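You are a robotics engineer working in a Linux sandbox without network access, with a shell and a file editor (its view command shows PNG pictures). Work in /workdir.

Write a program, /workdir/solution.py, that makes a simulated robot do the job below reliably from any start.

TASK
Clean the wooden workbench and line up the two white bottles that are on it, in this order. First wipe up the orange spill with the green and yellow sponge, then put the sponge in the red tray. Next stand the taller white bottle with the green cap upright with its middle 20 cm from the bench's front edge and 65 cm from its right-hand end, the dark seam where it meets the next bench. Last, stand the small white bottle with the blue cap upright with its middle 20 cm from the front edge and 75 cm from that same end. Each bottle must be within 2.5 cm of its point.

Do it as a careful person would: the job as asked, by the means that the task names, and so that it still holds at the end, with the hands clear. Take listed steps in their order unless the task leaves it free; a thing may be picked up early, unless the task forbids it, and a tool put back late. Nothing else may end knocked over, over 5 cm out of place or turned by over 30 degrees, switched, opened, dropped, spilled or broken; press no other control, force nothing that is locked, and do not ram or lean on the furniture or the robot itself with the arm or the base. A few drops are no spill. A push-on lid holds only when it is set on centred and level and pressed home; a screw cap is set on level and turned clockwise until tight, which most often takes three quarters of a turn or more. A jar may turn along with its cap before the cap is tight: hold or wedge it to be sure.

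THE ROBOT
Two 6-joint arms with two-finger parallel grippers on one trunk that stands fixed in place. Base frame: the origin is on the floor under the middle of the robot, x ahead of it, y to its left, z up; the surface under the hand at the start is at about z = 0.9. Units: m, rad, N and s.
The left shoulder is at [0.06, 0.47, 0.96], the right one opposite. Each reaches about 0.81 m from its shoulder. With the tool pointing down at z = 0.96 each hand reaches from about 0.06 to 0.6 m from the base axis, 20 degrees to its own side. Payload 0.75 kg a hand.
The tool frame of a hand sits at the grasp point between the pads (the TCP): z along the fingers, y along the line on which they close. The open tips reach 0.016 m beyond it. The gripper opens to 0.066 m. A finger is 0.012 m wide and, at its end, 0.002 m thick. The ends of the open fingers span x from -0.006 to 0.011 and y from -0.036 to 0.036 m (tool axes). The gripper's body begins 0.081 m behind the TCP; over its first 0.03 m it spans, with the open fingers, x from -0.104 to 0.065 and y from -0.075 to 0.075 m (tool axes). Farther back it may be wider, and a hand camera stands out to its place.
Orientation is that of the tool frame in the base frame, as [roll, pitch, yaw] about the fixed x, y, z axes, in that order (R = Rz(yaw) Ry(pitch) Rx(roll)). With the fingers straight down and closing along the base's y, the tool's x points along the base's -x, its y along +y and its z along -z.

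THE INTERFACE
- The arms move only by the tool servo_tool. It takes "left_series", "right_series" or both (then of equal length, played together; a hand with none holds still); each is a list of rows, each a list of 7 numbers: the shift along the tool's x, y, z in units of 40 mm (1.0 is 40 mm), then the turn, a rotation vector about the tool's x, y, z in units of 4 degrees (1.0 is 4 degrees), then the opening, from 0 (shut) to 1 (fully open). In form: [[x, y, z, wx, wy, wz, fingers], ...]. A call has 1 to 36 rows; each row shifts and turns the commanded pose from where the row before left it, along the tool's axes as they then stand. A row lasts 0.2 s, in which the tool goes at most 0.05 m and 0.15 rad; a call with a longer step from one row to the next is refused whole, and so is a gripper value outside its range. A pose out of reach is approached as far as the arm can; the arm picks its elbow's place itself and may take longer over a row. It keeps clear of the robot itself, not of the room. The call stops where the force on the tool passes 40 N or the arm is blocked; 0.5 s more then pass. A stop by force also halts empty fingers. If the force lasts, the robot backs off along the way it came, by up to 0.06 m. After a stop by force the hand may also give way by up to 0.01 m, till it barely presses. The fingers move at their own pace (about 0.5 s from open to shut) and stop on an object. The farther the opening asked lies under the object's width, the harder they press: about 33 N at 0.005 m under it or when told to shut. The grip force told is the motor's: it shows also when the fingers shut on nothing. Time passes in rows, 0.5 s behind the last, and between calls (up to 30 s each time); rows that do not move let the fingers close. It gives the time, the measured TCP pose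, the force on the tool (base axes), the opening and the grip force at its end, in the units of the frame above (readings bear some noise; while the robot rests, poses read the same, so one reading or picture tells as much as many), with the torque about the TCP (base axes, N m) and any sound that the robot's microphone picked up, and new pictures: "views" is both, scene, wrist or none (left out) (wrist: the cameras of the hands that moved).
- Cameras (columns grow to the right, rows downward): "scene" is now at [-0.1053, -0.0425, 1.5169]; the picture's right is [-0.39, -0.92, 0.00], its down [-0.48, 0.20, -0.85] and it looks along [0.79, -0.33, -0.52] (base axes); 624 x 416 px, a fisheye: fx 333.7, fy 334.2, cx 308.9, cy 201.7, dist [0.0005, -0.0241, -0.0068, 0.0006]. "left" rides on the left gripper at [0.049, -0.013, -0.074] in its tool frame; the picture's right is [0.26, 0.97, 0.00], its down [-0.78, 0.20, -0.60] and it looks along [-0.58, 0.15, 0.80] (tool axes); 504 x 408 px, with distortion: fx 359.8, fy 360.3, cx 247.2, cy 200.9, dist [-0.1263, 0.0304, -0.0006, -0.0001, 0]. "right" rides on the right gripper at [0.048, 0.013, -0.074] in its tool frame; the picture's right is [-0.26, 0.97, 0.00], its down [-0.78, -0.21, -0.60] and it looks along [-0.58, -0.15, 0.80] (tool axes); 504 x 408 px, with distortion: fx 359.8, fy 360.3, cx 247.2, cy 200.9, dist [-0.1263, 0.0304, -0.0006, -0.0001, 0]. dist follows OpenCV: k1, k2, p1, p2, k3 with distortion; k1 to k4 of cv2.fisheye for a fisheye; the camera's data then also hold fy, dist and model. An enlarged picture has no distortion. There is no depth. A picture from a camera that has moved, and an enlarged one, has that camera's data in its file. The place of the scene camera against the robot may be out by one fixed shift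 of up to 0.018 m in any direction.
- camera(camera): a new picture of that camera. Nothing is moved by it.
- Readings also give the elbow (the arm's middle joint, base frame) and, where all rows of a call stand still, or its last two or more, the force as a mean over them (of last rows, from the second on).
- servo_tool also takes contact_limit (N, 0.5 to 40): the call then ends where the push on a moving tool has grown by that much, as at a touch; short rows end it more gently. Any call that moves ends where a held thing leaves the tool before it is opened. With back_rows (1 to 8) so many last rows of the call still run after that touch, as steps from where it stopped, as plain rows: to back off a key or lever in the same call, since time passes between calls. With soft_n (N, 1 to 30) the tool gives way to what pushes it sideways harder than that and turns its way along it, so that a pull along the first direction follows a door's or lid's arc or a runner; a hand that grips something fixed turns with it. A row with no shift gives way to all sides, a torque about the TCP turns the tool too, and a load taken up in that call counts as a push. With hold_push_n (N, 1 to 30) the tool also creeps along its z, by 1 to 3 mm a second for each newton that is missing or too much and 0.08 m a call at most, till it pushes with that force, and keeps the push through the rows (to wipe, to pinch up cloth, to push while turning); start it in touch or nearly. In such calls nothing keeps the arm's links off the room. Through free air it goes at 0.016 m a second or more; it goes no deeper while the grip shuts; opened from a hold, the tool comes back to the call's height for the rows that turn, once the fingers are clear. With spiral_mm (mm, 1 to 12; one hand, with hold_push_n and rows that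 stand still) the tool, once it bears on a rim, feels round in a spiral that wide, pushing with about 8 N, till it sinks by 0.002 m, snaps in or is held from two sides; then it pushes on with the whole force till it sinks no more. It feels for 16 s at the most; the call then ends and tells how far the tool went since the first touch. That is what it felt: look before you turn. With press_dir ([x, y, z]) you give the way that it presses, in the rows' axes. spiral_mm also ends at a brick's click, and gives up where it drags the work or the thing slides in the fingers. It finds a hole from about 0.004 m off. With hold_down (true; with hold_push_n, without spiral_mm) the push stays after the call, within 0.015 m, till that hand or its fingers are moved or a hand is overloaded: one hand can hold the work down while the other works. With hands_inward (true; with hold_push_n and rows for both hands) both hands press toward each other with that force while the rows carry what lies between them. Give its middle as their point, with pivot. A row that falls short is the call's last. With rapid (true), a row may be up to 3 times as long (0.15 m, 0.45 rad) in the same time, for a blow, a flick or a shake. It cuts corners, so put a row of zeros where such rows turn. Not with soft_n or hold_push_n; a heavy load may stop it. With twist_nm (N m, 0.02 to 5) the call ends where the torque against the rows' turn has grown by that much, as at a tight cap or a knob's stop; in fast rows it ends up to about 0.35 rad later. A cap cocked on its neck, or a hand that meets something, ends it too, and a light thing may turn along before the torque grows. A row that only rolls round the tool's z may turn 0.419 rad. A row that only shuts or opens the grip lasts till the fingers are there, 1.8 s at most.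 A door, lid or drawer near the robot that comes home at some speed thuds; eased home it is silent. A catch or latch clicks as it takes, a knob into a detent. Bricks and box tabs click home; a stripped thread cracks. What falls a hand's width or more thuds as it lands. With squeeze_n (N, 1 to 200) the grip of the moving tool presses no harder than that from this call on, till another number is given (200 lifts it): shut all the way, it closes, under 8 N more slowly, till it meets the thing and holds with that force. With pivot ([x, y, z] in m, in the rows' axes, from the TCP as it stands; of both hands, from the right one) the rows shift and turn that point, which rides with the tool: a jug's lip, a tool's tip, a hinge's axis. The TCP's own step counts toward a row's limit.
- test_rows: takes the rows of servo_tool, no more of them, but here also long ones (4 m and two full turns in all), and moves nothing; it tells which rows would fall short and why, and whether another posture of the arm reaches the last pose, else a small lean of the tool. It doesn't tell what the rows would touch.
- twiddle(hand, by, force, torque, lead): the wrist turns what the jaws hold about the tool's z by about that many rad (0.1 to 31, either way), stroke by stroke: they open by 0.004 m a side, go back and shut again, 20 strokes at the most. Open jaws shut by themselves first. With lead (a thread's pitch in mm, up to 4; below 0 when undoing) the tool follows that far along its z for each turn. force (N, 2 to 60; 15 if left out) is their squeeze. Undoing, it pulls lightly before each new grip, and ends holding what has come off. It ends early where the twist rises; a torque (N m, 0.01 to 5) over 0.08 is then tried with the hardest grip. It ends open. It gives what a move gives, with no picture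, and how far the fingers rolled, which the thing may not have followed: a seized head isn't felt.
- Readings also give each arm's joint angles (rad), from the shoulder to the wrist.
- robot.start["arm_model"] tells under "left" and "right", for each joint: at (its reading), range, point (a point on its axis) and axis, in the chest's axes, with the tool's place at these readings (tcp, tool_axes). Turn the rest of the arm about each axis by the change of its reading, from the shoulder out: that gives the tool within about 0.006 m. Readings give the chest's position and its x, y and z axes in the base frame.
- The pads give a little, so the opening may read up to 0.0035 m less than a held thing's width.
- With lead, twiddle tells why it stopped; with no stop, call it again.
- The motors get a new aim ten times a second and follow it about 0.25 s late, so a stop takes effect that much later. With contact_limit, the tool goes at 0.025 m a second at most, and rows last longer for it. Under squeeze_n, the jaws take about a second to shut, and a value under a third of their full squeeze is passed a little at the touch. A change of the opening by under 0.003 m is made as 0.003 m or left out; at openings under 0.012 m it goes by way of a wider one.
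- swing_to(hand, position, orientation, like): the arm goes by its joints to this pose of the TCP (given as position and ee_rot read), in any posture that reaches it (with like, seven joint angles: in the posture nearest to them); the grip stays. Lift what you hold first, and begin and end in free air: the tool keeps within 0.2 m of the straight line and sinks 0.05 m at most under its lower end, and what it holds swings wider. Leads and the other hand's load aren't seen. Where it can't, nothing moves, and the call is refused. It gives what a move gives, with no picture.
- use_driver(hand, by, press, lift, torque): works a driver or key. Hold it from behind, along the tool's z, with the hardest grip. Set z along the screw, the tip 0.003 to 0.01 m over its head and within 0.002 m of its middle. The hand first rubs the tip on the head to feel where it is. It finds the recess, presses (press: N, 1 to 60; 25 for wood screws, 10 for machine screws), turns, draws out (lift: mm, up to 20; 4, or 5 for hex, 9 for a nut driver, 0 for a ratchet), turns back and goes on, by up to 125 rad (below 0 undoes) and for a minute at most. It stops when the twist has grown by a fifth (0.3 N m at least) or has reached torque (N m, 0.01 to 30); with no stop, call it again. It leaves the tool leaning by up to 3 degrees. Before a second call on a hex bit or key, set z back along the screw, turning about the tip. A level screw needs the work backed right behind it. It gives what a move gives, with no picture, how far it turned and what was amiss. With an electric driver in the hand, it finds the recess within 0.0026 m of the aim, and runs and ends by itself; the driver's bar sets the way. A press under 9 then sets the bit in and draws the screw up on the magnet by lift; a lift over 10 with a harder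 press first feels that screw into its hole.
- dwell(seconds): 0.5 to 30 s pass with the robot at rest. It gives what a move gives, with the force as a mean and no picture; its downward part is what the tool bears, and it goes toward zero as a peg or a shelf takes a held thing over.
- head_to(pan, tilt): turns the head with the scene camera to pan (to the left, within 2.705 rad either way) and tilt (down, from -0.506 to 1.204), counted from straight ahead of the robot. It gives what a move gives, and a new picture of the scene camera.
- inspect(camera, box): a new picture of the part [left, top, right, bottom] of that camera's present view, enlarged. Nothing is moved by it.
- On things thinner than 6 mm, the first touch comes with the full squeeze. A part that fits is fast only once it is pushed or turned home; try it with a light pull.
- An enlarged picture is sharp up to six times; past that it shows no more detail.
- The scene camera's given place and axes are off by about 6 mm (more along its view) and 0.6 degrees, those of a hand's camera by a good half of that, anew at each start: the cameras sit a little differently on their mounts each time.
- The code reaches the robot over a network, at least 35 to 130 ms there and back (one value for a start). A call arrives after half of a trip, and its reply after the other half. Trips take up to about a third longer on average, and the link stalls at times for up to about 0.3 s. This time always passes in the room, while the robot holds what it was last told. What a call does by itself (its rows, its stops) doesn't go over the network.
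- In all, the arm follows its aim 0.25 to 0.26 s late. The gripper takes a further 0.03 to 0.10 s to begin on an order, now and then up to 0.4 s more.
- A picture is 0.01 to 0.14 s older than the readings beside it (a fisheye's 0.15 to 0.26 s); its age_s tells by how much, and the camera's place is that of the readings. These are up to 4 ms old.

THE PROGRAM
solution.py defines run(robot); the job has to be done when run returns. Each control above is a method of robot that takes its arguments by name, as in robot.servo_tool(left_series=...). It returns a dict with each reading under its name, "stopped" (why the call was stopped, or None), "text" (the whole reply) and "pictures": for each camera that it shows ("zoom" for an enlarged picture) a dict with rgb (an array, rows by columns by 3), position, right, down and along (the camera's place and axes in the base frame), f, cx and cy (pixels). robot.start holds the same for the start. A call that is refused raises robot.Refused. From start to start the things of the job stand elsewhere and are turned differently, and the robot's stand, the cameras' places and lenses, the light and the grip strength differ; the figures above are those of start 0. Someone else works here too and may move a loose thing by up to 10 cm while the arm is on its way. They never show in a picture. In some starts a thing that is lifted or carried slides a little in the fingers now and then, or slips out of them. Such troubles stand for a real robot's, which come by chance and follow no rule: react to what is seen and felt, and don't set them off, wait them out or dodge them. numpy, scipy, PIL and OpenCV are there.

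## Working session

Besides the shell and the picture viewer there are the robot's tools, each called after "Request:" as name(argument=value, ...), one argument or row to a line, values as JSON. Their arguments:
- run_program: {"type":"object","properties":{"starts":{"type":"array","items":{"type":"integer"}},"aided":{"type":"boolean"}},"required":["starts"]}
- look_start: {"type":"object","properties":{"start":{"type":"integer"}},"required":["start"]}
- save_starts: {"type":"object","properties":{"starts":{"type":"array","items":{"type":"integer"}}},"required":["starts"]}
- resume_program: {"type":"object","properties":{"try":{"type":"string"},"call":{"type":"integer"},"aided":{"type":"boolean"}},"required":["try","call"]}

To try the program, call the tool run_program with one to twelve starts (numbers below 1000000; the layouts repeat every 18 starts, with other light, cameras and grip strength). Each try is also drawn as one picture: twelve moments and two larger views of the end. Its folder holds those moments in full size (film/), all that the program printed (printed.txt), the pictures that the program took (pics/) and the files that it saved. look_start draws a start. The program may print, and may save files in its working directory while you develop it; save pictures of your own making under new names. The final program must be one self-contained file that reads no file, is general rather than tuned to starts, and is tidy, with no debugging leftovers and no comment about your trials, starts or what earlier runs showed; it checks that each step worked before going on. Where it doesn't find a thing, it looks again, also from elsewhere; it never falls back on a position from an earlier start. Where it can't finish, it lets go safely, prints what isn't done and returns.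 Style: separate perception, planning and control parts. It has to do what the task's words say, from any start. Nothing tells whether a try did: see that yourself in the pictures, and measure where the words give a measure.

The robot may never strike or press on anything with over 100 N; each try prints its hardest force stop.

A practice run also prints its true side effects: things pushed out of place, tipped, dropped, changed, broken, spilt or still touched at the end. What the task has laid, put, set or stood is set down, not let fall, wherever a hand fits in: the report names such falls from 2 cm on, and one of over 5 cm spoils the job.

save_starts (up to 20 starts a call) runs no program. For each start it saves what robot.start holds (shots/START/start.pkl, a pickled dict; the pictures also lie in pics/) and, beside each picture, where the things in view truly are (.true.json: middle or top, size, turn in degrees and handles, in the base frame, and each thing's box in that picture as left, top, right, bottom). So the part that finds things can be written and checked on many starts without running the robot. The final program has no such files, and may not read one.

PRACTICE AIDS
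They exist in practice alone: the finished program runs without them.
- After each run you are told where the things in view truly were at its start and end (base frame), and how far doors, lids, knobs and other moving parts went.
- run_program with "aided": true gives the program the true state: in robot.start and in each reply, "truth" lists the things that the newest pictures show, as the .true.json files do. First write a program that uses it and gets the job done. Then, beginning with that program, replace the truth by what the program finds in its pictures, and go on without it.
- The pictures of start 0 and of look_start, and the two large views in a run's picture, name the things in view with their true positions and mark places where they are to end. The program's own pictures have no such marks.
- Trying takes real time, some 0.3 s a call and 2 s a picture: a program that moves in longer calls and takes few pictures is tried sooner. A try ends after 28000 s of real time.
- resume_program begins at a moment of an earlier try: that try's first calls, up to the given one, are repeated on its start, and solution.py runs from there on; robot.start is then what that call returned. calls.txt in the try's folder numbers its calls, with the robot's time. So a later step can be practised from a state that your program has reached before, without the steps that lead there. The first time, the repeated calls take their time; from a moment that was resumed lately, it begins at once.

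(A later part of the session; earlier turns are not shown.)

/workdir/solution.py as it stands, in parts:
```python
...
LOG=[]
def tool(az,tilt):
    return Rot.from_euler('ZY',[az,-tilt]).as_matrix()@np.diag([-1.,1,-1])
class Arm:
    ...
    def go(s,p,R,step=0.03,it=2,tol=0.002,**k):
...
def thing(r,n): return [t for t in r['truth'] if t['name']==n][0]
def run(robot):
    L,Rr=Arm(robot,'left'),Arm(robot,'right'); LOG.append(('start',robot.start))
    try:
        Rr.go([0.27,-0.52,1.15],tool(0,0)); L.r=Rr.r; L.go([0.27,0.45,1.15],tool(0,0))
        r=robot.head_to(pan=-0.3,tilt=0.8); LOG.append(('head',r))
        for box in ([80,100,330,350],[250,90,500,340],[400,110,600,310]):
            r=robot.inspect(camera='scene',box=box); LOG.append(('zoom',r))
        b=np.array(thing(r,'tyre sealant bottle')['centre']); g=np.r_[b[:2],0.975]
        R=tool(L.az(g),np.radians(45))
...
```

```bash
cd /workdir; cat > dev/mont.py <<'E'
import sys,cv2,numpy as np
# usage: mont.py cols height files...
cols=int(sys.argv[1]); h=int(sys.argv[2]); ims=[]
for f in sys.argv[3:]:
    im=cv2.imread(f); im=cv2.resize(im,(int(im.shape[1]*h/im.shape[0]),h),interpolation=cv2.INTER_AREA)
    cv2.putText(im,f.split('/')[-1][:-4] if 'pics' in f or 'film/' in f else f[-24:-4],(4,14),0,0.45,(0,255,255),1); ims.append(im)
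w=max(i.shape[1] for i in ims); ims=[np.pad(i,((0,0),(0,w-i.shape[1]),(0,0))) for i in ims]
while len(ims)%cols: ims.append(ims[0]*0)
cv2.imwrite('/workdir/dev/v.png',np.vstack([np.hstack(ims[i:i+cols]) for i in range(0,len(ims),cols)]))
E
cd runs/005_start0/pics; python3 /workdir/dev/mont.py 3 408 ./012_left.png 016_left.png 019_left.png 021_left.png 024_left.png 026_zoom.png 067_right.png 070_right.png 072_right.png
```

```text
(no output)
```

View /workdir/dev/v.png

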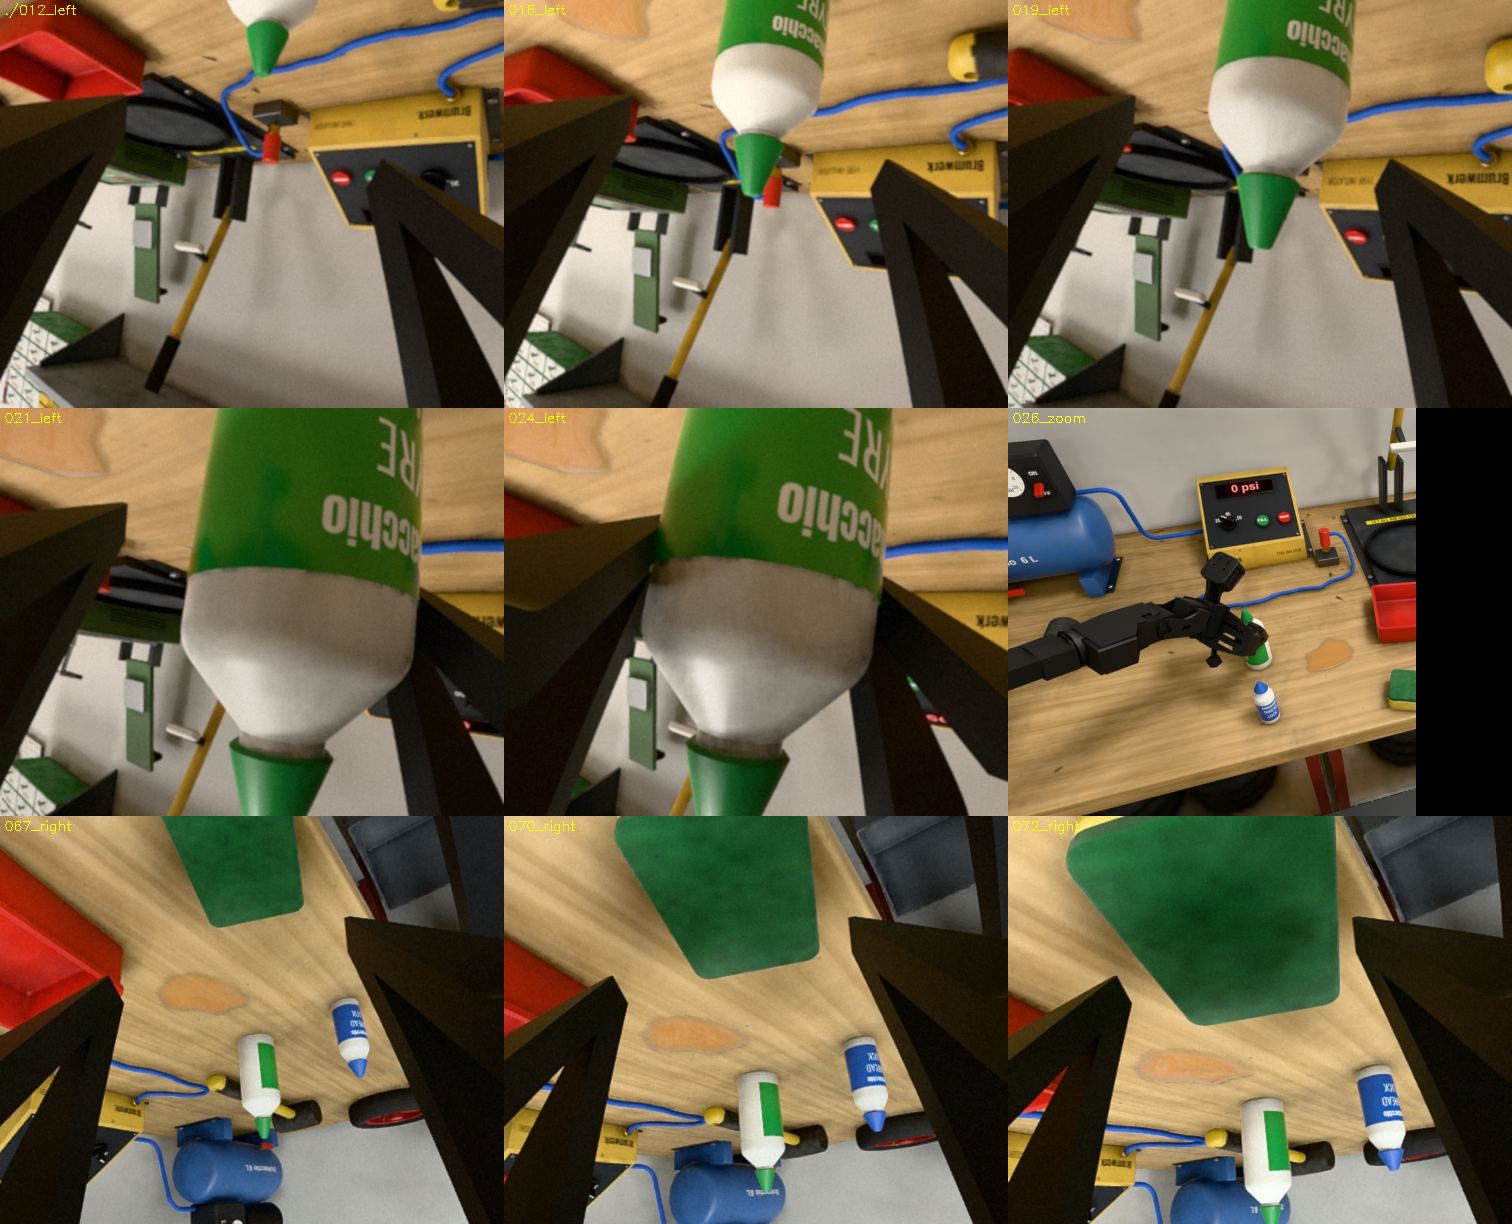

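```bash
cd /workdir; cp solution.py dev/exp2.py; python3 - <<'E'
s=open('solution.py').read()
s=s[:s.index('def run(robot)')]+'''
import time
def run(robot):
    L,Rr=Arm(robot,'left'),Arm(robot,'right'); LOG.append(('start',robot.start))
    try:
        t=time.time()
        Rr.go([0.27,-0.52,1.15],tool(0,0),it=1); L.r=Rr.r; L.go([0.27,0.45,1.15],tool(0,0),it=1); print(time.time()-t)
        r=robot.head_to(pan=-0.1,tilt=1.08); LOG.append(('head',r)); print(time.time()-t)
        for box in ([110,10,320,200],[280,10,490,200],[440,50,610,220]):
            r=robot.inspect(camera='scene',box=box); LOG.append(('zoom',r)); print(time.time()-t)
    finally:
        pickle.dump(LOG,open('log.pkl','wb'))
'''
open('solution.py','w').write(s)
E
```

```text
(no output)
```

Request:
run_program(
  starts=[1,2,3,12],
  aided=true,
)

```text
start 1: the program ran to its end; ended at 8 s after 6 calls; force stops 0; side effects: sponge was laid on the spill, not wiped over it; picture: runs/006_start1/film.png
truly, at the start (base frame, m): sponge middle [0.261, 0.021, 0.916]; red tray middle [0.45, -0.18, 0.922], turned 90.0 degrees; tyre sealant bottle middle [0.428, 0.266, 0.965], turned -68.0 degrees; tyre bench top top [0.368, 0.12, 0.9], turned -90.0 degrees; thread lock bottle middle [0.323, 0.281, 0.945], turned -138.0 degrees; tube patch middle [0.3, -0.22, 0.901], turned 90.0 degrees; tube patch middle [0.32, -0.26, 0.901], turned 90.0 degrees; tube patch middle [0.3, -0.3, 0.901], turned 90.0 degrees; air hose middle [0.637, 0.143, 0.912]; rubber mallet middle [0.545, 0.42, 0.929], turned 90.0 degrees; half-filled inner tube middle [0.4, -0.48, 0.915], turned 130.0 degrees
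truly, at the end (base frame, m): sponge middle [0.261, 0.021, 0.916]; red tray middle [0.45, -0.18, 0.922], turned 90.0 degrees; tyre sealant bottle middle [0.428, 0.266, 0.965], turned -68.0 degrees; tyre bench top top [0.368, 0.12, 0.9], turned -90.0 degrees; thread lock bottle middle [0.323, 0.281, 0.945], turned -138.0 degrees; half-filled inner tube middle [0.4, -0.48, 0.915], turned 130.0 degrees; tube patch middle [0.3, -0.3, 0.901], turned 90.0 degrees; half-filled inner tube middle [0.36, -0.75, 0.915], turned 130.0 degrees; rubber mallet middle [0.545, 0.42, 0.929], turned 90.0 degrees; tube patch middle [0.32, -0.26, 0.901], turned 90.0 degrees; scooter wheel middle [0.37, 0.72, 0.925], turned -70.0 degrees; patch press power switch middle [0.58, -0.555, 0.924], turned to -0.0 degrees (shut 0.0, open 50.0); tube patch middle [0.3, -0.22, 0.901], turned 90.0 degrees; patch press start button middle [0.593, -0.5, 0.93], slid to -0.0 (shut 0.0, open 0.003)
truly, parts that move: patch press power switch turns from 0 (shut) to 50 (open) degrees: -0 at the start, -0 to -0 on the way, -0 at the end; patch press start button slides from 0 (shut) to 3 (open) mm: -0 at the start, -0 to -0 on the way, -0 at the end
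right go [ 0.27 -0.52  1.15] err [-3.2 -1.1 -5.5] F [-7.9, 2.7, -12.0] q [-0.26, -0.436, 0.0, 1.712, 0.019, 1.873, -0.253]
left go [0.27 0.45 1.15] err [ 0.9  0.9 -3.9] F [6.1, -2.3, 1.1] q [0.084, -0.435, 0.0, 1.705, 0.007, 1.885, 0.084]
11.32549262046814
14.732673645019531
15.788902282714844
16.80609631538391
18.025076866149902

start 2: the program ran to its end; ended at 8 s after 6 calls; force stops 0; side effects: sponge was laid on the spill, not wiped over it; picture: runs/006_start2/film.png
truly, at the start (base frame, m): sponge middle [0.449, -0.091, 0.916]; red tray middle [0.455, -0.283, 0.922], turned 74.0 degrees; tyre sealant bottle middle [0.457, 0.163, 0.965], turned 166.0 degrees; tyre bench top top [0.368, 0.07, 0.9], turned -90.0 degrees; thread lock bottle middle [0.356, 0.157, 0.945], turned 57.0 degrees; tube patch middle [0.3, -0.27, 0.901], turned 90.0 degrees; tube patch middle [0.32, -0.31, 0.901], turned 90.0 degrees; tube patch middle [0.3, -0.35, 0.901], turned 90.0 degrees; air hose middle [0.637, 0.094, 0.912]
truly, at the end (base frame, m): sponge middle [0.449, -0.091, 0.916]; red tray middle [0.455, -0.283, 0.922], turned 74.0 degrees; tyre sealant bottle middle [0.457, 0.163, 0.965], turned 166.0 degrees; tyre bench top top [0.368, 0.07, 0.9], turned -90.0 degrees; thread lock bottle middle [0.356, 0.157, 0.945], turned 57.0 degrees; half-filled inner tube middle [0.4, -0.53, 0.915], turned 130.0 degrees; tube patch middle [0.3, -0.35, 0.901], turned 90.0 degrees; scooter wheel middle [0.37, 0.67, 0.925], turned -70.0 degrees; tube patch middle [0.32, -0.31, 0.901], turned 90.0 degrees; rubber mallet middle [0.545, 0.37, 0.929], turned 90.0 degrees; tube patch middle [0.3, -0.27, 0.901], turned 90.0 degrees; half-filled inner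 tube middle [0.36, -0.8, 0.915], turned 130.0 degrees; patch press start button middle [0.593, -0.55, 0.93], slid to -0.0 (shut 0.0, open 0.003); patch press power switch middle [0.581, -0.605, 0.924], turned to -0.0 degrees (shut 0.0, open 50.0)
truly, parts that move: patch press start button slides from 0 (shut) to 3 (open) mm: -0 at the start, -0 to -0 on the way, -0 at the end; patch press power switch turns from 0 (shut) to 50 (open) degrees: -0 at the start, -0 to -0 on the way, -0 at the end
right go [ 0.27 -0.52  1.15] err [-2.7  0.2 -3. ] F [-8.2, 3.1, -13.1] q [-0.248, -0.435, 0.0, 1.703, 0.014, 1.878, -0.241]
left go [0.27 0.45 1.15] err [ 3.3 -0.4 -5.6] F [5.4, -2.5, -1.5] q [0.08, -0.431, 0.0, 1.709, 0.017, 1.873, 0.086]
14.646355390548706
17.985301733016968
19.44226384162903
20.43029236793518
21.623080492019653

start 3: the program ran to its end; ended at 8 s after 6 calls; force stops 0; side effects: sponge was laid on the spill, not wiped over it; picture: runs/006_start3/film.png
truly, at the start (base frame, m): sponge middle [0.272, -0.16, 0.916]; red tray middle [0.446, -0.335, 0.922], turned -94.0 degrees; tyre sealant bottle middle [0.433, 0.192, 0.965], turned 91.0 degrees; tyre bench top top [0.368, 0.02, 0.9], turned -90.0 degrees; thread lock bottle middle [0.365, 0.185, 0.945], turned 148.0 degrees; tube patch middle [0.3, -0.32, 0.901], turned 90.0 degrees; tube patch middle [0.32, -0.36, 0.901], turned 90.0 degrees; tube patch middle [0.3, -0.4, 0.901], turned 90.0 degrees; air hose middle [0.637, 0.044, 0.912]; rubber mallet middle [0.545, 0.32, 0.929], turned 90.0 degrees
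truly, at the end (base frame, m): sponge middle [0.272, -0.16, 0.916]; red tray middle [0.446, -0.335, 0.922], turned -94.0 degrees; tyre sealant bottle middle [0.433, 0.192, 0.965], turned 91.0 degrees; tyre bench top top [0.368, 0.02, 0.9], turned -90.0 degrees; thread lock bottle middle [0.365, 0.185, 0.945], turned 148.0 degrees; half-filled inner tube middle [0.4, -0.58, 0.915], turned 130.0 degrees; tube patch middle [0.3, -0.4, 0.901], turned 90.0 degrees; scooter wheel middle [0.37, 0.62, 0.925], turned -70.0 degrees; tube patch middle [0.32, -0.36, 0.901], turned 90.0 degrees; tube patch middle [0.3, -0.32, 0.901], turned 90.0 degrees; rubber mallet middle [0.545, 0.32, 0.929], turned 90.0 degrees; patch press start button middle [0.593, -0.6, 0.93], slid to -0.0 (shut 0.0, open 0.003); patch press power switch middle [0.581, -0.655, 0.924], turned to -0.0 degrees (shut 0.0, open 50.0); half-filled inner tube middle [0.36, -0.85, 0.915], turned 130.0 degrees; compressor power switch middle [0.723, 0.416, 1.144], turned to -0.0 degrees (shut 0.0, open 50.0)
truly, parts that move: patch press start button slides from 0 (shut) to 3 (open) mm: -0 at the start, -0 to -0 on the way, -0 at the end; patch press power switch turns from 0 (shut) to 50 (open) degrees: -0 at the start, -0 to -0 on the way, -0 at the end; compressor power switch turns from 0 (shut) to 50 (open) degrees: -0 at the start, -0 to -0 on the way, -0 at the end
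right go [ 0.27 -0.52  1.15] err [-3.9  0.5 -3.6] F [-8.0, 2.4, -10.9] q [-0.248, -0.44, 0.0, 1.709, 0.014, 1.876, -0.248]
left go [0.27 0.45 1.15] err [ 4.1  0.5 -4.4] F [7.3, -1.5, 0.2] q [0.08, -0.428, 0.0, 1.702, 0.01, 1.878, 0.08]
13.731721878051758
17.733888864517212
18.753748178482056
19.958566904067993
21.066113710403442

start 12: the program ran to its end; ended at 8 s after 6 calls; force stops 0; side effects: sponge was laid on the spill, not wiped over it; picture: runs/006_start12/film.png
truly, at the start (base frame, m): sponge middle [0.26, -0.168, 0.916]; red tray middle [0.438, -0.292, 0.922], turned 86.0 degrees; tyre sealant bottle middle [0.445, 0.058, 0.965], turned -90.0 degrees; tyre bench top top [0.368, -0.03, 0.9], turned -90.0 degrees; thread lock bottle middle [0.309, 0.077, 0.945], turned 145.0 degrees; tube patch middle [0.3, -0.37, 0.901], turned 90.0 degrees; tube patch middle [0.32, -0.41, 0.901], turned 90.0 degrees; tube patch middle [0.3, -0.45, 0.901], turned 90.0 degrees; air hose middle [0.637, -0.007, 0.912]; air chuck middle [0.71, -0.135, 0.957], turned -90.0 degrees; half-filled inner tube middle [0.4, -0.63, 0.915], turned 130.0 degrees; rubber mallet middle [0.545, 0.27, 0.929], turned 90.0 degrees
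truly, at the end (base frame, m): sponge middle [0.26, -0.168, 0.916]; red tray middle [0.438, -0.292, 0.922], turned 86.0 degrees; tyre sealant bottle middle [0.445, 0.058, 0.965], turned -90.0 degrees; tyre bench top top [0.368, -0.03, 0.9], turned -90.0 degrees; thread lock bottle middle [0.309, 0.077, 0.945], turned 145.0 degrees; tube patch middle [0.3, -0.45, 0.901], turned 90.0 degrees; scooter wheel middle [0.37, 0.57, 0.925], turned -70.0 degrees; tube patch middle [0.32, -0.41, 0.901], turned 90.0 degrees; half-filled inner tube middle [0.4, -0.63, 0.915], turned 130.0 degrees; tube patch middle [0.3, -0.37, 0.901], turned 90.0 degrees; rubber mallet middle [0.545, 0.27, 0.929], turned 90.0 degrees; patch press start button middle [0.593, -0.65, 0.93], slid to -0.0 (shut 0.0, open 0.003); patch press power switch middle [0.58, -0.705, 0.924], turned to -0.0 degrees (shut 0.0, open 50.0)
truly, parts that move: patch press start button slides from 0 (shut) to 3 (open) mm: -0 at the start, -0 to -0 on the way, -0 at the end; patch press power switch turns from 0 (shut) to 50 (open) degrees: -0 at the start, -0 to -0 on the way, -0 at the end
right go [ 0.27 -0.52  1.15] err [ 1.5 -1.5 -4.3] F [2.4, 0.1, -6.5] q [-0.244, -0.414, 0.0, 1.691, 0.007, 1.881, -0.244]
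left go [0.27 0.45 1.15] err [ 2.2  2.2 -1.7] F [9.9, -0.8, 6.9] q [0.07, -0.436, 0.0, 1.698, 0.016, 1.881, 0.075]
9.391072273254395
13.464574098587036
14.42606806755066
15.292124271392822
16.46475386619568
```

```bash
cd /workdir; ls runs; cd runs/*_start12; cat printed.txt | cut -c1-100; cd pics; python3 /workdir/dev/mont.py 2 624 $(ls *scene.png | tail -1) *zoom.png
```

```text
002_start1
003_start0
004_start0
005_start0
006_start1
006_start12
006_start2
006_start3
right go [ 0.27 -0.52  1.15] err [ 1.5 -1.5 -4.3] F [2.4, 0.1, -6.5] q [-0.244, -0.414, 0.0, 1.691, 
left go [0.27 0.45 1.15] err [ 2.2  2.2 -1.7] F [9.9, -0.8, 6.9] q [0.07, -0.436, 0.0, 1.698, 0.016,
9.391072273254395
13.464574098587036
14.42606806755066
15.292124271392822
16.46475386619568
```

View /workdir/dev/v.png

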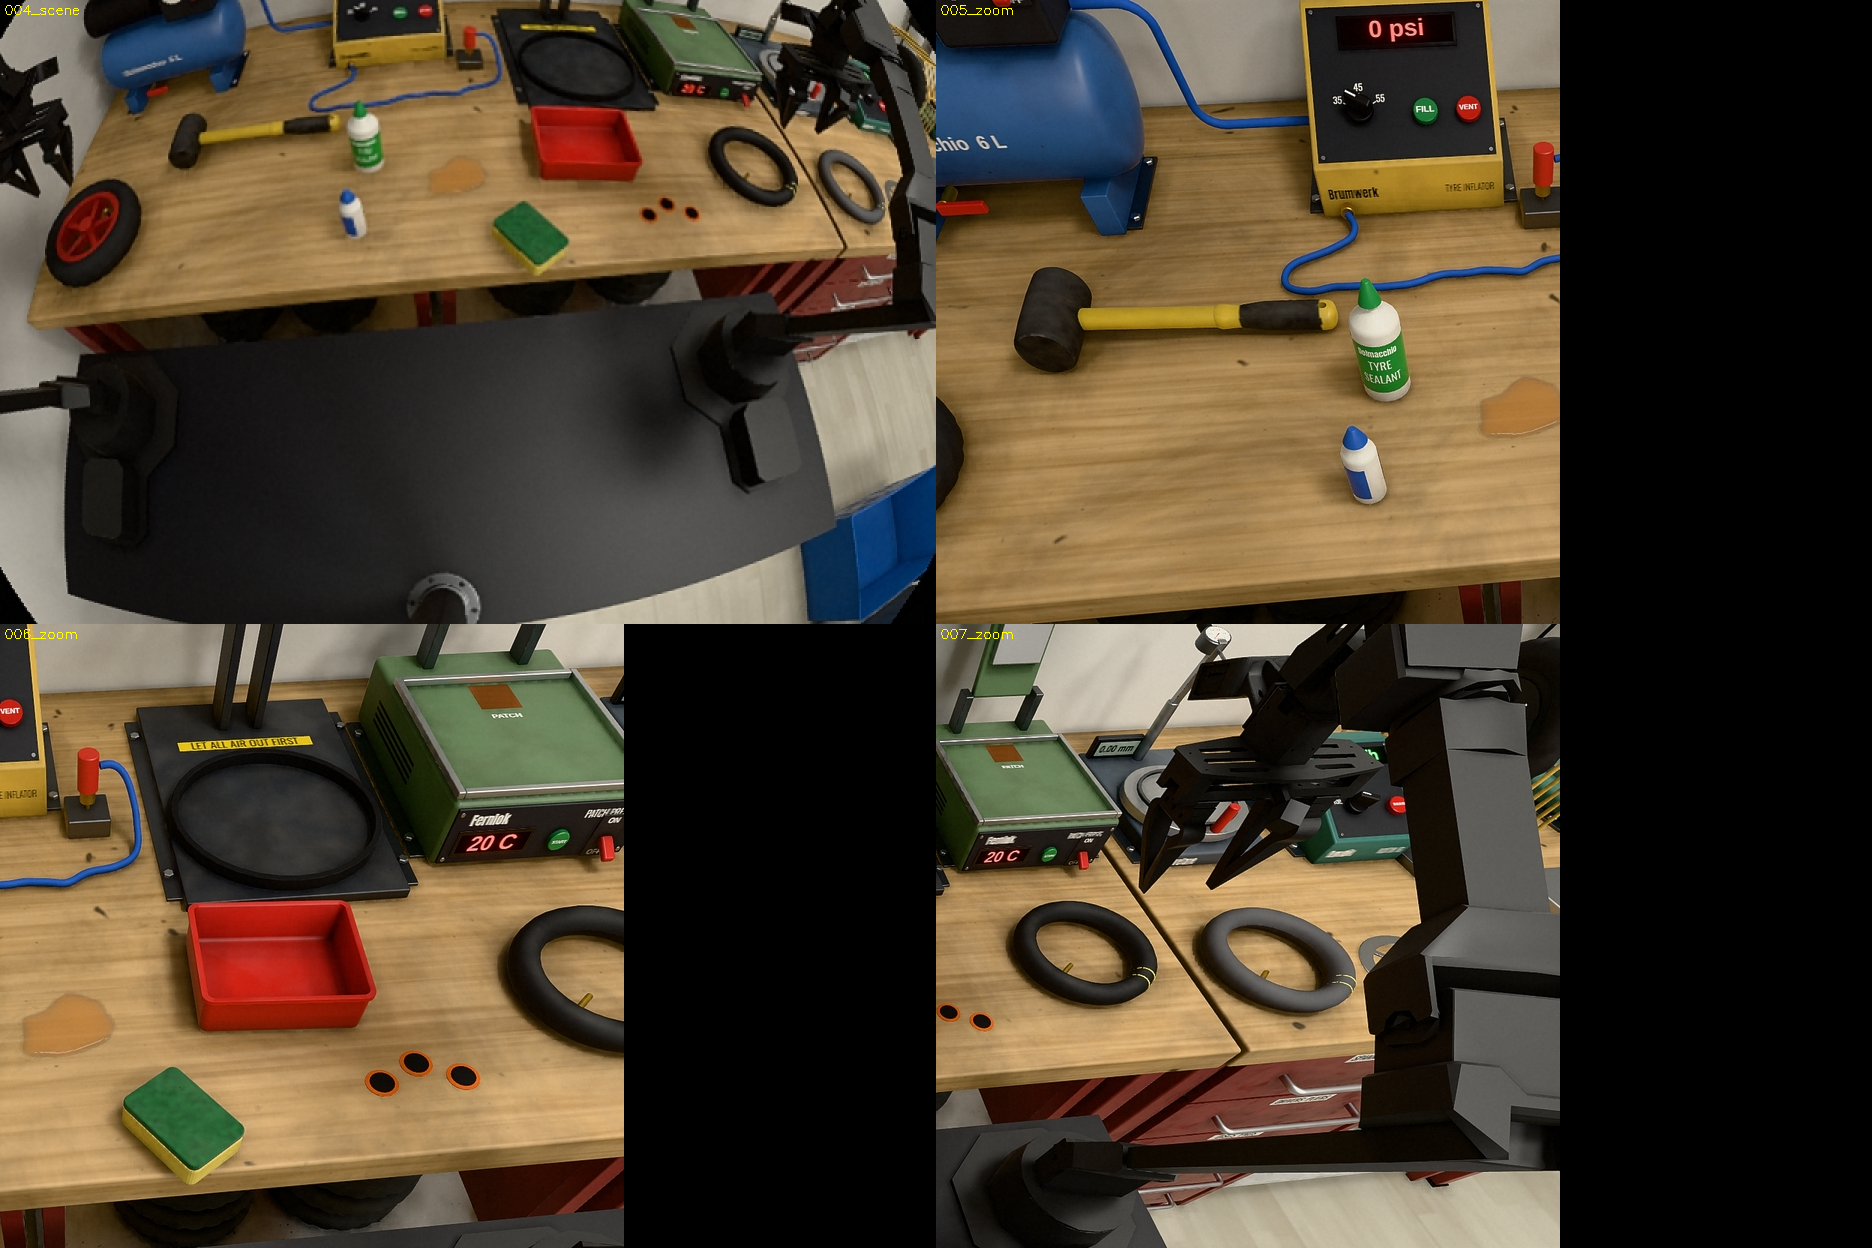

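```bash
cd /workdir; cat > dev/view.py <<'E'
import numpy as np, cv2
from scipy.spatial.transform import Rotation
from scipy.optimize import least_squares
from scipy import ndimage
class View:
    def __init__(self, picture, turn=np.eye(3), shift=np.zeros(3)):
        self.picture = picture
        self.rgb = np.ascontiguousarray(picture["rgb"])
        axes = np.array([picture["right"], picture["down"], picture["along"]], float).T
        self.axes = turn @ Rotation.from_matrix(axes).as_matrix()
        self.origin = np.array(picture["position"], float) + shift
        self.focal = np.array([picture["f"], picture.get("fy", picture["f"])], float)
        self.centre = np.array([picture["cx"], picture["cy"]], float)
        self.model = picture.get("model")
        self.dist = picture.get("dist")
    def _radial(self, r):
        k = self.dist
        if self.model == "fisheye":
            a = np.arctan(r)
            return a * (1 + k[0]*a**2 + k[1]*a**4 + k[2]*a**6 + k[3]*a**8)
        if self.model == "radial":
            return r * (1 + k[0]*r**2 + k[1]*r**4 + k[4]*r**6)
        return r
    def project(self, points):
        local = (np.asarray(points, float) - self.origin) @ self.axes
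        flat = local[..., :2] / np.maximum(local[..., 2:], 1e-6)
        r = np.maximum(np.linalg.norm(flat, axis=-1, keepdims=True), 1e-9)
        return flat / r * self._radial(r) * self.focal + self.centre
    def rays(self, pixels):
        bent = (np.asarray(pixels, float) - self.centre) / self.focal
        r = np.maximum(np.linalg.norm(bent, axis=-1, keepdims=True), 1e-9)
        table = np.tan(np.linspace(0, 1.3, 2000))
        flat = bent / r * np.interp(r, self._radial(table), table)
        d = np.concatenate([flat, np.ones_like(r)], -1) @ self.axes.T
        return d / np.linalg.norm(d, axis=-1, keepdims=True)
    def on_level(self, pixels, z):
        d = self.rays(pixels)
        return self.origin + d * (z - self.origin[2]) / d[..., 2:]
    def sample(self, points, image=None):
        px = self.project(points).astype(np.float32)
        image = self.rgb if image is None else image
        return cv2.remap(image.astype(np.float32), px[..., 0], px[..., 1], cv2.INTER_LINEAR, borderValue=(np.nan,)*4)
def grid(x0,x1,y0,y1,z,step):
    x,y=np.meshgrid(np.arange(x0,x1,step),np.arange(y0,y1,step),indexing='ij')
    return np.stack([x,y,np.full_like(x,z)],-1)
E
python3 - <<'E'
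import sys,glob; sys.path.insert(0,'dev')
from common import *; from view import *
ims=[]
for d in sorted(glob.glob('runs/006_*')):
    L=pickle.load(open(d+'/log.pkl','rb'))
    p=[r for n,r in L if n=='head'][0]['pictures']['scene']
    v=View(p); g=grid(-0.35,0.3,-0.75,0.75,0.85,0.002)
    im=np.nan_to_num(v.sample(g))[::-1,::-1,::-1].copy()
    im=255*(im/255)**0.6
    for y in (-0.6,0.6): cv2.line(im,(int((0.75-y)/0.002),0),(int((0.75-y)/0.002),30),(0,255,0))
    for x in (-0.2,0,0.2): cv2.line(im,(0,int((0.3-x)/0.002)),(30,int((0.3-x)/0.002)),(0,255,0))
    ims.append(im)
    for n,r in L:
        if n=='zoom' and d.endswith('12'): print({k:v for k,v in r['pictures']['zoom'].items() if k!='rgb'})
print({k:v for k,v in p.items() if k!='rgb'})
cv2.imwrite('dev/v.png',np.vstack([np.hstack(ims[:2]),np.hstack(ims[2:])]))
E
```

```text
{'position': array([-0.1317, -0.0076,  1.4662]), 'right': array([-0.1  , -0.995,  0.   ]), 'down': array([-0.878 ,  0.0882, -0.4704]), 'along': array([ 0.4681, -0.047 , -0.8824]), 'f': 743.3, 'cx': 595.9, 'cy': 600.4, 'age_s': 0.19}
{'position': array([-0.1317, -0.0076,  1.4662]), 'right': array([-0.1  , -0.995,  0.   ]), 'down': array([-0.878 ,  0.0882, -0.4704]), 'along': array([ 0.4681, -0.047 , -0.8824]), 'f': 776.4, 'cx': 76.1, 'cy': 603.2, 'age_s': 0.18}
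{'position': array([-0.1317, -0.0076,  1.4662]), 'right': array([-0.1  , -0.995,  0.   ]), 'down': array([-0.878 ,  0.0882, -0.4704]), 'along': array([ 0.468 , -0.047 , -0.8825]), 'f': 548.8, 'cx': -227.9, 'cy': 504.2, 'age_s': 0.204}
{'position': array([-0.1318, -0.0075,  1.4662]), 'right': array([-0.0993, -0.9951,  0.    ]), 'down': array([-0.8784,  0.0877, -0.4698]), 'along': array([ 0.4675, -0.0467, -0.8828]), 'f': 333.7, 'cx': 308.9, 'cy': 201.7, 'fy': 334.2, 'dist': array([ 0.0005, -0.0241, -0.0068,  0.0006]), 'model': 'fisheye', 'age_s': 0.169}[ WARN:0@0.614] global loadsave.cpp:1063 imwrite_ Unsupported depth image for selected encoder is fallbacked to CV_8U.
```

View /workdir/dev/v.png

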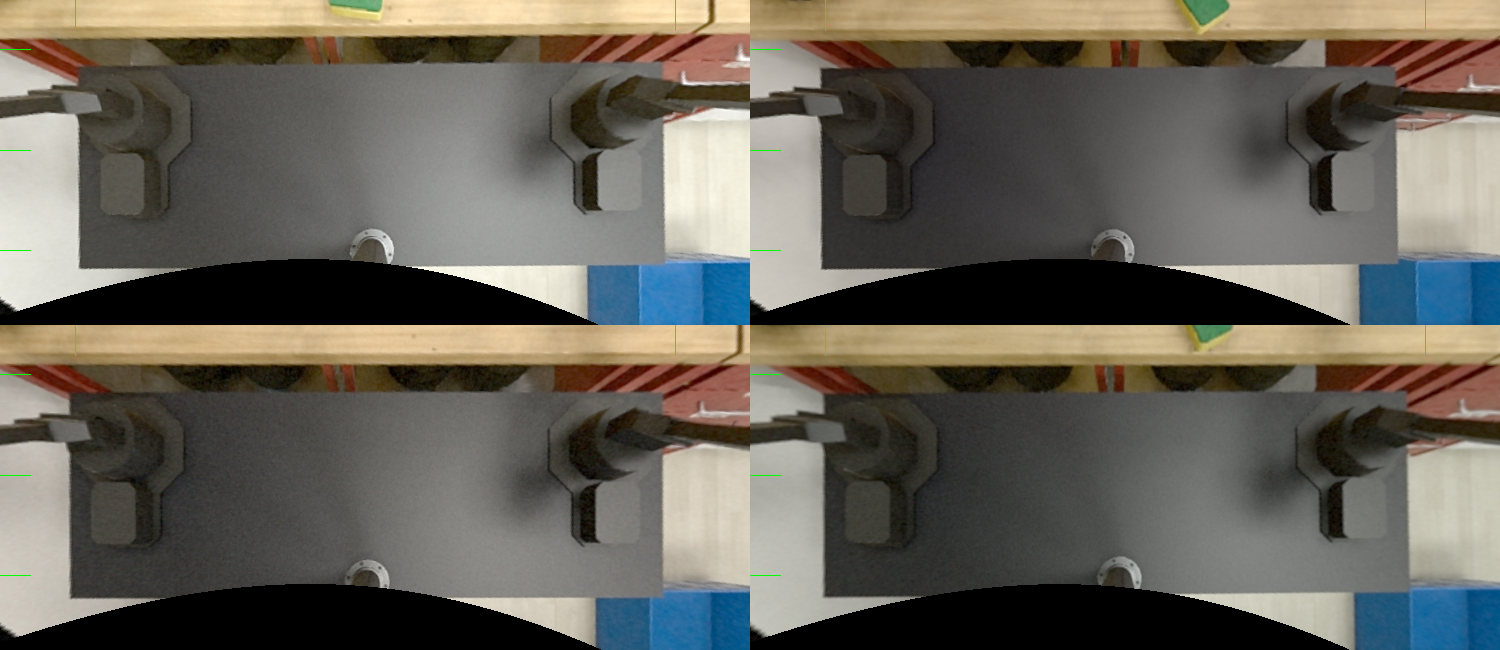

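```bash
cd /workdir; cat > dev/fitdeck.py <<'E'
import sys,glob; sys.path.insert(0,'dev')
from common import *; from view import *
def trace_line(view,a,b,across,reach,response,step=0.001,slack=0.004):
    a,b,across=map(np.array,(a,b,across))
    n=int(np.linalg.norm(b-a)/0.004); t=np.linspace(0,1,n); off=np.arange(-reach,reach+step/2,step)
    pts=a+t[:,None,None]*(b-a)+off[None,:,None]*across
    resp=np.nan_to_num(response(view.sample(pts)))
    capped=np.minimum(resp,np.percentile(resp,98))
    best=(-1,0,0); m=len(off)
    for lean in np.arange(-0.05,0.05,0.002)*np.linalg.norm(b-a)/step:
        sh=np.round(lean*(t-0.5)).astype(int); idx=np.arange(m)[None]+sh[:,None]
        s=np.where((idx>=0)&(idx<m),np.take_along_axis(capped,idx.clip(0,m-1),1),0).sum(0)
        if s.max()>best[0]: best=(s.max(),s.argmax(),sh)
    out=[];w=[];k=int(slack/step)
    for i,c in enumerate(best[1]+best[2]):
        if c-k<0 or c+k>=m: continue
        j=c-k+resp[i,c-k:c+k+1].argmax()
        if abs(j-c)==k: continue
        l,mid,r=resp[i,j-1:j+2]; d=0.5*(l-r)/min(l-2*mid+r,-1e-9)
        out.append(pts[i,j]+d*step*across); w.append(mid)
    out,w=np.array(out),np.array(w)
    return view.project(out[w>0.3*np.percentile(w,80)])
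def step_edge(s):
    return np.linalg.norm(ndimage.gaussian_filter1d(s,1.5,axis=1,order=1),axis=2)
def dark_line(s):
    return ndimage.gaussian_filter1d(s.mean(2),2.5,axis=1,order=2).clip(0)
def cap_pts(v,c,h0,h1,col):
    pass
data=[]
for d in sorted(glob.glob('runs/006_*')):
    L=pickle.load(open(d+'/log.pkl','rb')); H=[r for n,r in L if n=='head'][0]
    p=H['pictures']['scene']; v=View(p); T=H['truth']
    Z=[View({**r['pictures']['zoom'],**{k:p[k] for k in('position','right','down','along')}}) for n,r in L if n=='zoom']
    z=0.85; E={}
    E['l']=trace_line(v,[-0.21,0.585,z],[0.15,0.585,z],[0,1,0],0.045,step_edge)
    E['r']=trace_line(v,[-0.21,-0.585,z],[0.15,-0.585,z],[0,1,0],0.045,step_edge)
    E['b']=trace_line(v,[-0.23,-0.56,z],[-0.23,0.56,z],[1,0,0],0.045,step_edge)
    xb=np.median(v.on_level(E['b'],z)[:,0])
    E['f']=trace_line(v,[xb+0.402,-0.56,z],[xb+0.402,0.56,z],[1,0,0],0.02,step_edge)
    top=[t for t in T if t['name']=='tyre bench top'][0]['top']; front=top[0]-0.148; seam=top[1]-0.75
    E['u']=trace_line(v,[front,-0.5,0.86],[front,0.6,0.86],[1,0,0],0.03,step_edge)
    E['e']=trace_line(v,[front+0.02,seam+1.5,0.9],[front+0.5,seam+1.5,0.9],[0,1,0],0.04,step_edge)
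    S=trace_line(Z[2],[front+0.03,seam,0.9],[front+0.3,seam,0.9],[0,1,0],0.05,dark_line)
    rays={k:v.rays(e) for k,e in E.items()}; rays['s']=Z[2].rays(S)
    # patches
    P=[]
    zz=Z[1]; g=zz.rgb.max(2)<60
    n,lab,st,cen=cv2.connectedComponentsWithStats(g.astype(np.uint8))
    c=[cen[i] for i in range(1,n) if 120<st[i,4]<600 and st[i,4]>0.65*st[i,2]*st[i,3]]
    W=zz.on_level(np.array(c),0.902); tp=np.array([t['centre'] for t in T if t['name']=='tube patch']); tp[:,2]=0.902
    sel=[i for i,w in enumerate(W) if np.linalg.norm(w-tp.mean(0))<0.09]
    W2=W[sel]-W[sel].mean(0)+tp.mean(0)
    for i,w in zip(sel,W2): P.append((zz.rays(c[i]),tp[np.linalg.norm(tp-w,axis=1).argmin()]))
    # cap tips
    zz=Z[0]; hsv=cv2.cvtColor(zz.rgb,cv2.COLOR_RGB2HSV)
    for name,lo,hi,h in(('tyre sealant bottle',50,85,1.03),('thread lock bottle',100,125,0.99)):
        c=np.array([t for t in T if t['name']==name][0]['centre']); c[2]=h
        m=((hsv[...,0]>lo)&(hsv[...,0]<hi)&(hsv[...,1]>110)&(hsv[...,2]>50)).astype(np.uint8)
        n,lab,st,cen=cv2.connectedComponentsWithStats(m); u=zz.project(c-[0,0,0.013])
        i=min((i for i in range(1,n) if st[i,4]>150),key=lambda i:np.linalg.norm(cen[i]-u))
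        yy,xx=np.nonzero(lab==i); up=zz.project(c)-u; up/=np.linalg.norm(up); s=xx*up[0]+yy*up[1]
        k=s>s.max()-3.5; P.append((zz.rays([xx[k].mean(),yy[k].mean()]),c))
    print(d,{k:len(e) for k,e in rays.items()},len(P))
    data.append((v.origin,rays,P,front,seam))
def res(x,show=False):
    xb,xf,yl,yr,z,th,gap=x[:7]; out=[]
    for i,(o,rays,P,front,seam) in enumerate(data):
        q=x[7+6*i:13+6*i]; R=Rot.from_rotvec(q[:3]).as_matrix(); c=o+q[3:]
        def hit(d,z): d=d@R.T; return c+d*(z-c[2])/d[...,2:]
        rr={}
        for k,ax,val,zz in(('l',1,yl,z),('r',1,yr,z),('b',0,xb,z),('f',0,xf,z),('u',0,front,0.9-th),('e',1,seam+1.5,0.9),('s',1,seam-gap,0.9)):
            rr[k]=(hit(rays[k],zz)[:,ax]-val)*1000; out.append(rr[k]*np.sqrt(10/len(rr[k])))
        pr=[(hit(d,X[2])-X)[:2]*1000 for d,X in P]; out+=pr
        if show: print(np.degrees(q[:3]),q[3:]*1000,{k:(round(float(np.median(r)),1),round(float(np.median(abs(r))),1)) for k,r in rr.items()},np.round(pr,1).tolist())
    return np.concatenate(out)
s=least_squares(res,np.r_[-0.23,0.17,0.585,-0.585,0.85,0.04,0.0,np.zeros(6*len(data))],loss='cauchy',f_scale=0.7,x_scale=0.01)
print(s.x[:7]); res(s.x,True)
E
python3 dev/fitdeck.py
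```

```text
runs/006_start1 {'l': 71, 'r': 66, 'b': 150, 'f': 243, 'u': 273, 'e': 20, 's': 67} 5Traceback (most recent call last):
  File "/workdir/dev/fitdeck.py", line 43, in <module>
    S=trace_line(Z[2],[front+0.03,seam,0.9],[front+0.3,seam,0.9],[0,1,0],0.05,dark_line)
  File "/workdir/dev/fitdeck.py", line 22, in trace_line
    return view.project(out[w>0.3*np.percentile(w,80)])
                                  ~~~~~~~~~~~~~^^^^^^
    return _quantile_unchecked(
        a, q, axis, out, overwrite_input, method, keepdims, weights)
    return _ureduce(a,
                    func=_quantile_ureduce_func,
    ...<5 lines>...
                    overwrite_input=overwrite_input,
                    method=method)
    r = func(a, **kwargs)
    result = _quantile(arr,
                       quantiles=q,
    ...<2 lines>...
                       out=out,
                       weights=wgt)
    slices_having_nans = np.isnan(arr[-1, ...])
                                  ~~~^^^^^^^^^
IndexError: index -1 is out of bounds for axis 0 with size 0
```

```bash
cd /workdir; python3 - <<'E'
s=open('dev/fitdeck.py').read()
s=s.replace("return ndimage.gaussian_filter1d(s.mean(2),2.5,axis=1,order=2).clip(0)","g=ndimage.gaussian_filter1d(s[...,0],1.5,axis=1); return (np.minimum(np.roll(g,7,1),np.roll(g,-7,1))-g).clip(0)")
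s=s.replace("    E['e']=","    #E['e']=").replace("('e',1,seam+1.5,0.9),","")
open('dev/fitdeck.py','w').write(s)
E
python3 dev/fitdeck.py 2>&1 | tail -12
```

```text
    r = func(a, **kwargs)
    result = _quantile(arr,
                       quantiles=q,
    ...<2 lines>...
                       out=out,
                       weights=wgt)
    slices_having_nans = np.isnan(arr[-1, ...])
                                  ~~~^^^^^^^^^
IndexError: index -1 is out of bounds for axis 0 with size 0
```

```bash
cd /workdir; python3 - <<'E'
import sys,glob; sys.path.insert(0,'dev')
from common import *; from view import *
ims=[]
for d in sorted(glob.glob('runs/006_*')):
    L=pickle.load(open(d+'/log.pkl','rb'))
    Z=[View(r['pictures']['zoom']) for n,r in L if n=='zoom']
    g=grid(0.15,0.65,-0.95,-0.5,0.9,0.0012)
    ims.append(np.nan_to_num(Z[2].sample(g))[::-1,::-1,::-1].astype(np.uint8))
    print([t for t in L[-1][1]['truth'] if 'top' in t], [t for t in [r for n,r in L if n=='head'][0]['truth'] if 'top' in t])
cv2.imwrite('dev/v.png',np.hstack(ims))
E
```

```text
[{'name': 'tyre bench top', 'top': [0.368, 0.12, 0.9], 'size': [1.44, 0.27], 'yaw': -90.0}] [{'name': 'tyre bench top', 'top': [0.368, 0.12, 0.9], 'size': [1.44, 0.27], 'yaw': -90.0}]
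[{'name': 'tyre bench top', 'top': [0.368, -0.03, 0.9], 'size': [1.44, 0.27], 'yaw': -90.0}] [{'name': 'tyre bench top', 'top': [0.368, -0.03, 0.9], 'size': [1.44, 0.27], 'yaw': -90.0}]
[{'name': 'tyre bench top', 'top': [0.368, 0.07, 0.9], 'size': [1.44, 0.27], 'yaw': -90.0}] [{'name': 'tyre bench top', 'top': [0.368, 0.07, 0.9], 'size': [1.44, 0.27], 'yaw': -90.0}]
[{'name': 'tyre bench top', 'top': [0.368, 0.02, 0.9], 'size': [1.44, 0.27], 'yaw': -90.0}] [{'name': 'tyre bench top', 'top': [0.368, 0.02, 0.9], 'size': [1.44, 0.27], 'yaw': -90.0}]
```

View /workdir/dev/v.png

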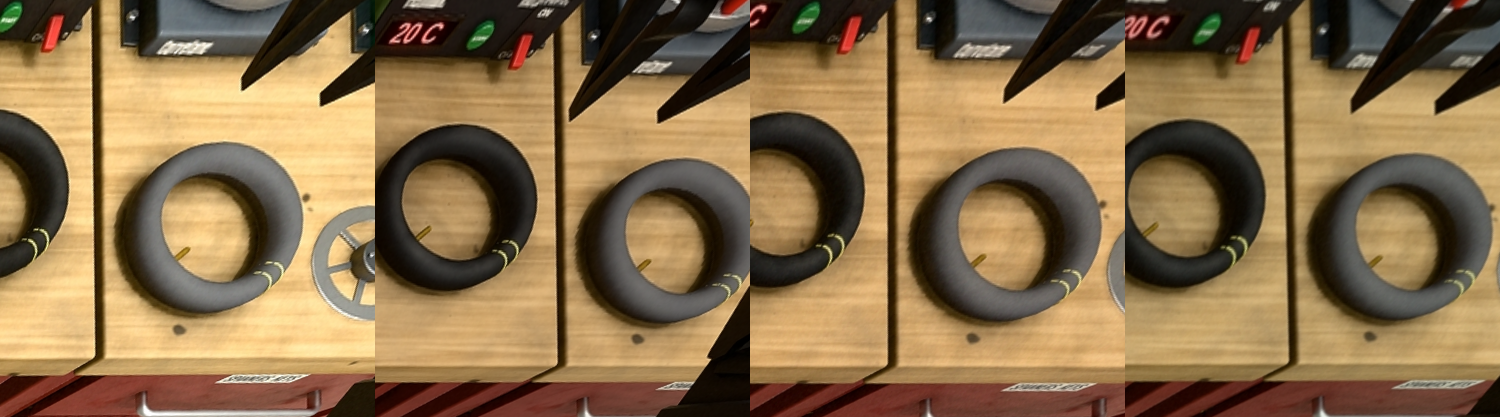

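```bash
cd /workdir; sed -i 's/\[0,1,0\],0.05,dark_line)/[0,1,0],0.08,dark_line)/; s/\[0,1,0\],0.045,step_edge/[0,1,0],0.06,step_edge/g' dev/fitdeck.py; python3 dev/fitdeck.py 2>&1 | tail -12
```

```text
runs/006_start1 {'l': 71, 'r': 66, 'b': 150, 'f': 243, 'u': 273, 's': 67} 5
runs/006_start12 {'l': 73, 'r': 63, 'b': 143, 'f': 214, 'u': 267, 's': 67} 5
runs/006_start2 {'l': 73, 'r': 63, 'b': 122, 'f': 218, 'u': 275, 's': 67} 5
runs/006_start3 {'l': 75, 'r': 67, 'b': 129, 'f': 245, 'u': 274, 's': 67} 5
[-0.2325  0.1549  0.5583 -0.5582  0.8828  0.0385  0.0034]
[-0.0133 -0.2019 -0.4006] [-4.7646 -4.4915  3.8598] {'l': (-0.0, 0.5), 'r': (0.1, 0.3), 'b': (-0.1, 0.2), 'f': (-0.1, 0.4), 'u': (0.3, 0.4), 's': (-0.0, 0.1)} [[-1.0, 0.0], [-1.4, -0.3], [-1.5, -0.0], [-1.1, -0.5], [-0.5, -0.1]]
[-0.6179 -0.346  -0.4658] [ -5.3054 -17.1653  14.0003] {'l': (-0.1, 0.6), 'r': (-0.2, 0.3), 'b': (-0.1, 0.1), 'f': (-0.1, 0.5), 'u': (0.0, 0.4), 's': (0.0, 0.3)} [[0.1, 0.4], [0.1, 0.3], [0.1, 0.3], [-0.2, 0.3], [0.5, 0.2]]
[-0.0837 -0.0406 -0.0716] [  7.486  -13.2945  -3.7165] {'l': (0.1, 0.4), 'r': (0.0, 0.3), 'b': (0.1, 0.2), 'f': (0.1, 0.5), 'u': (-0.1, 0.4), 's': (-0.0, 0.2)} [[-2.1, -0.2], [-2.0, -0.1], [-1.9, -0.2], [-0.3, 0.3], [0.4, 0.2]]
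[-0.5437 -0.4938 -0.4766] [-2.3273 -4.7601  4.423 ] {'l': (-0.0, 0.4), 'r': (0.1, 0.3), 'b': (0.0, 0.1), 'f': (-0.1, 0.5), 'u': (-0.2, 0.4), 's': (-0.1, 0.2)} [[0.5, -0.2], [0.5, -0.1], [0.6, -0.2], [0.6, -0.1], [0.7, 0.0]]
```

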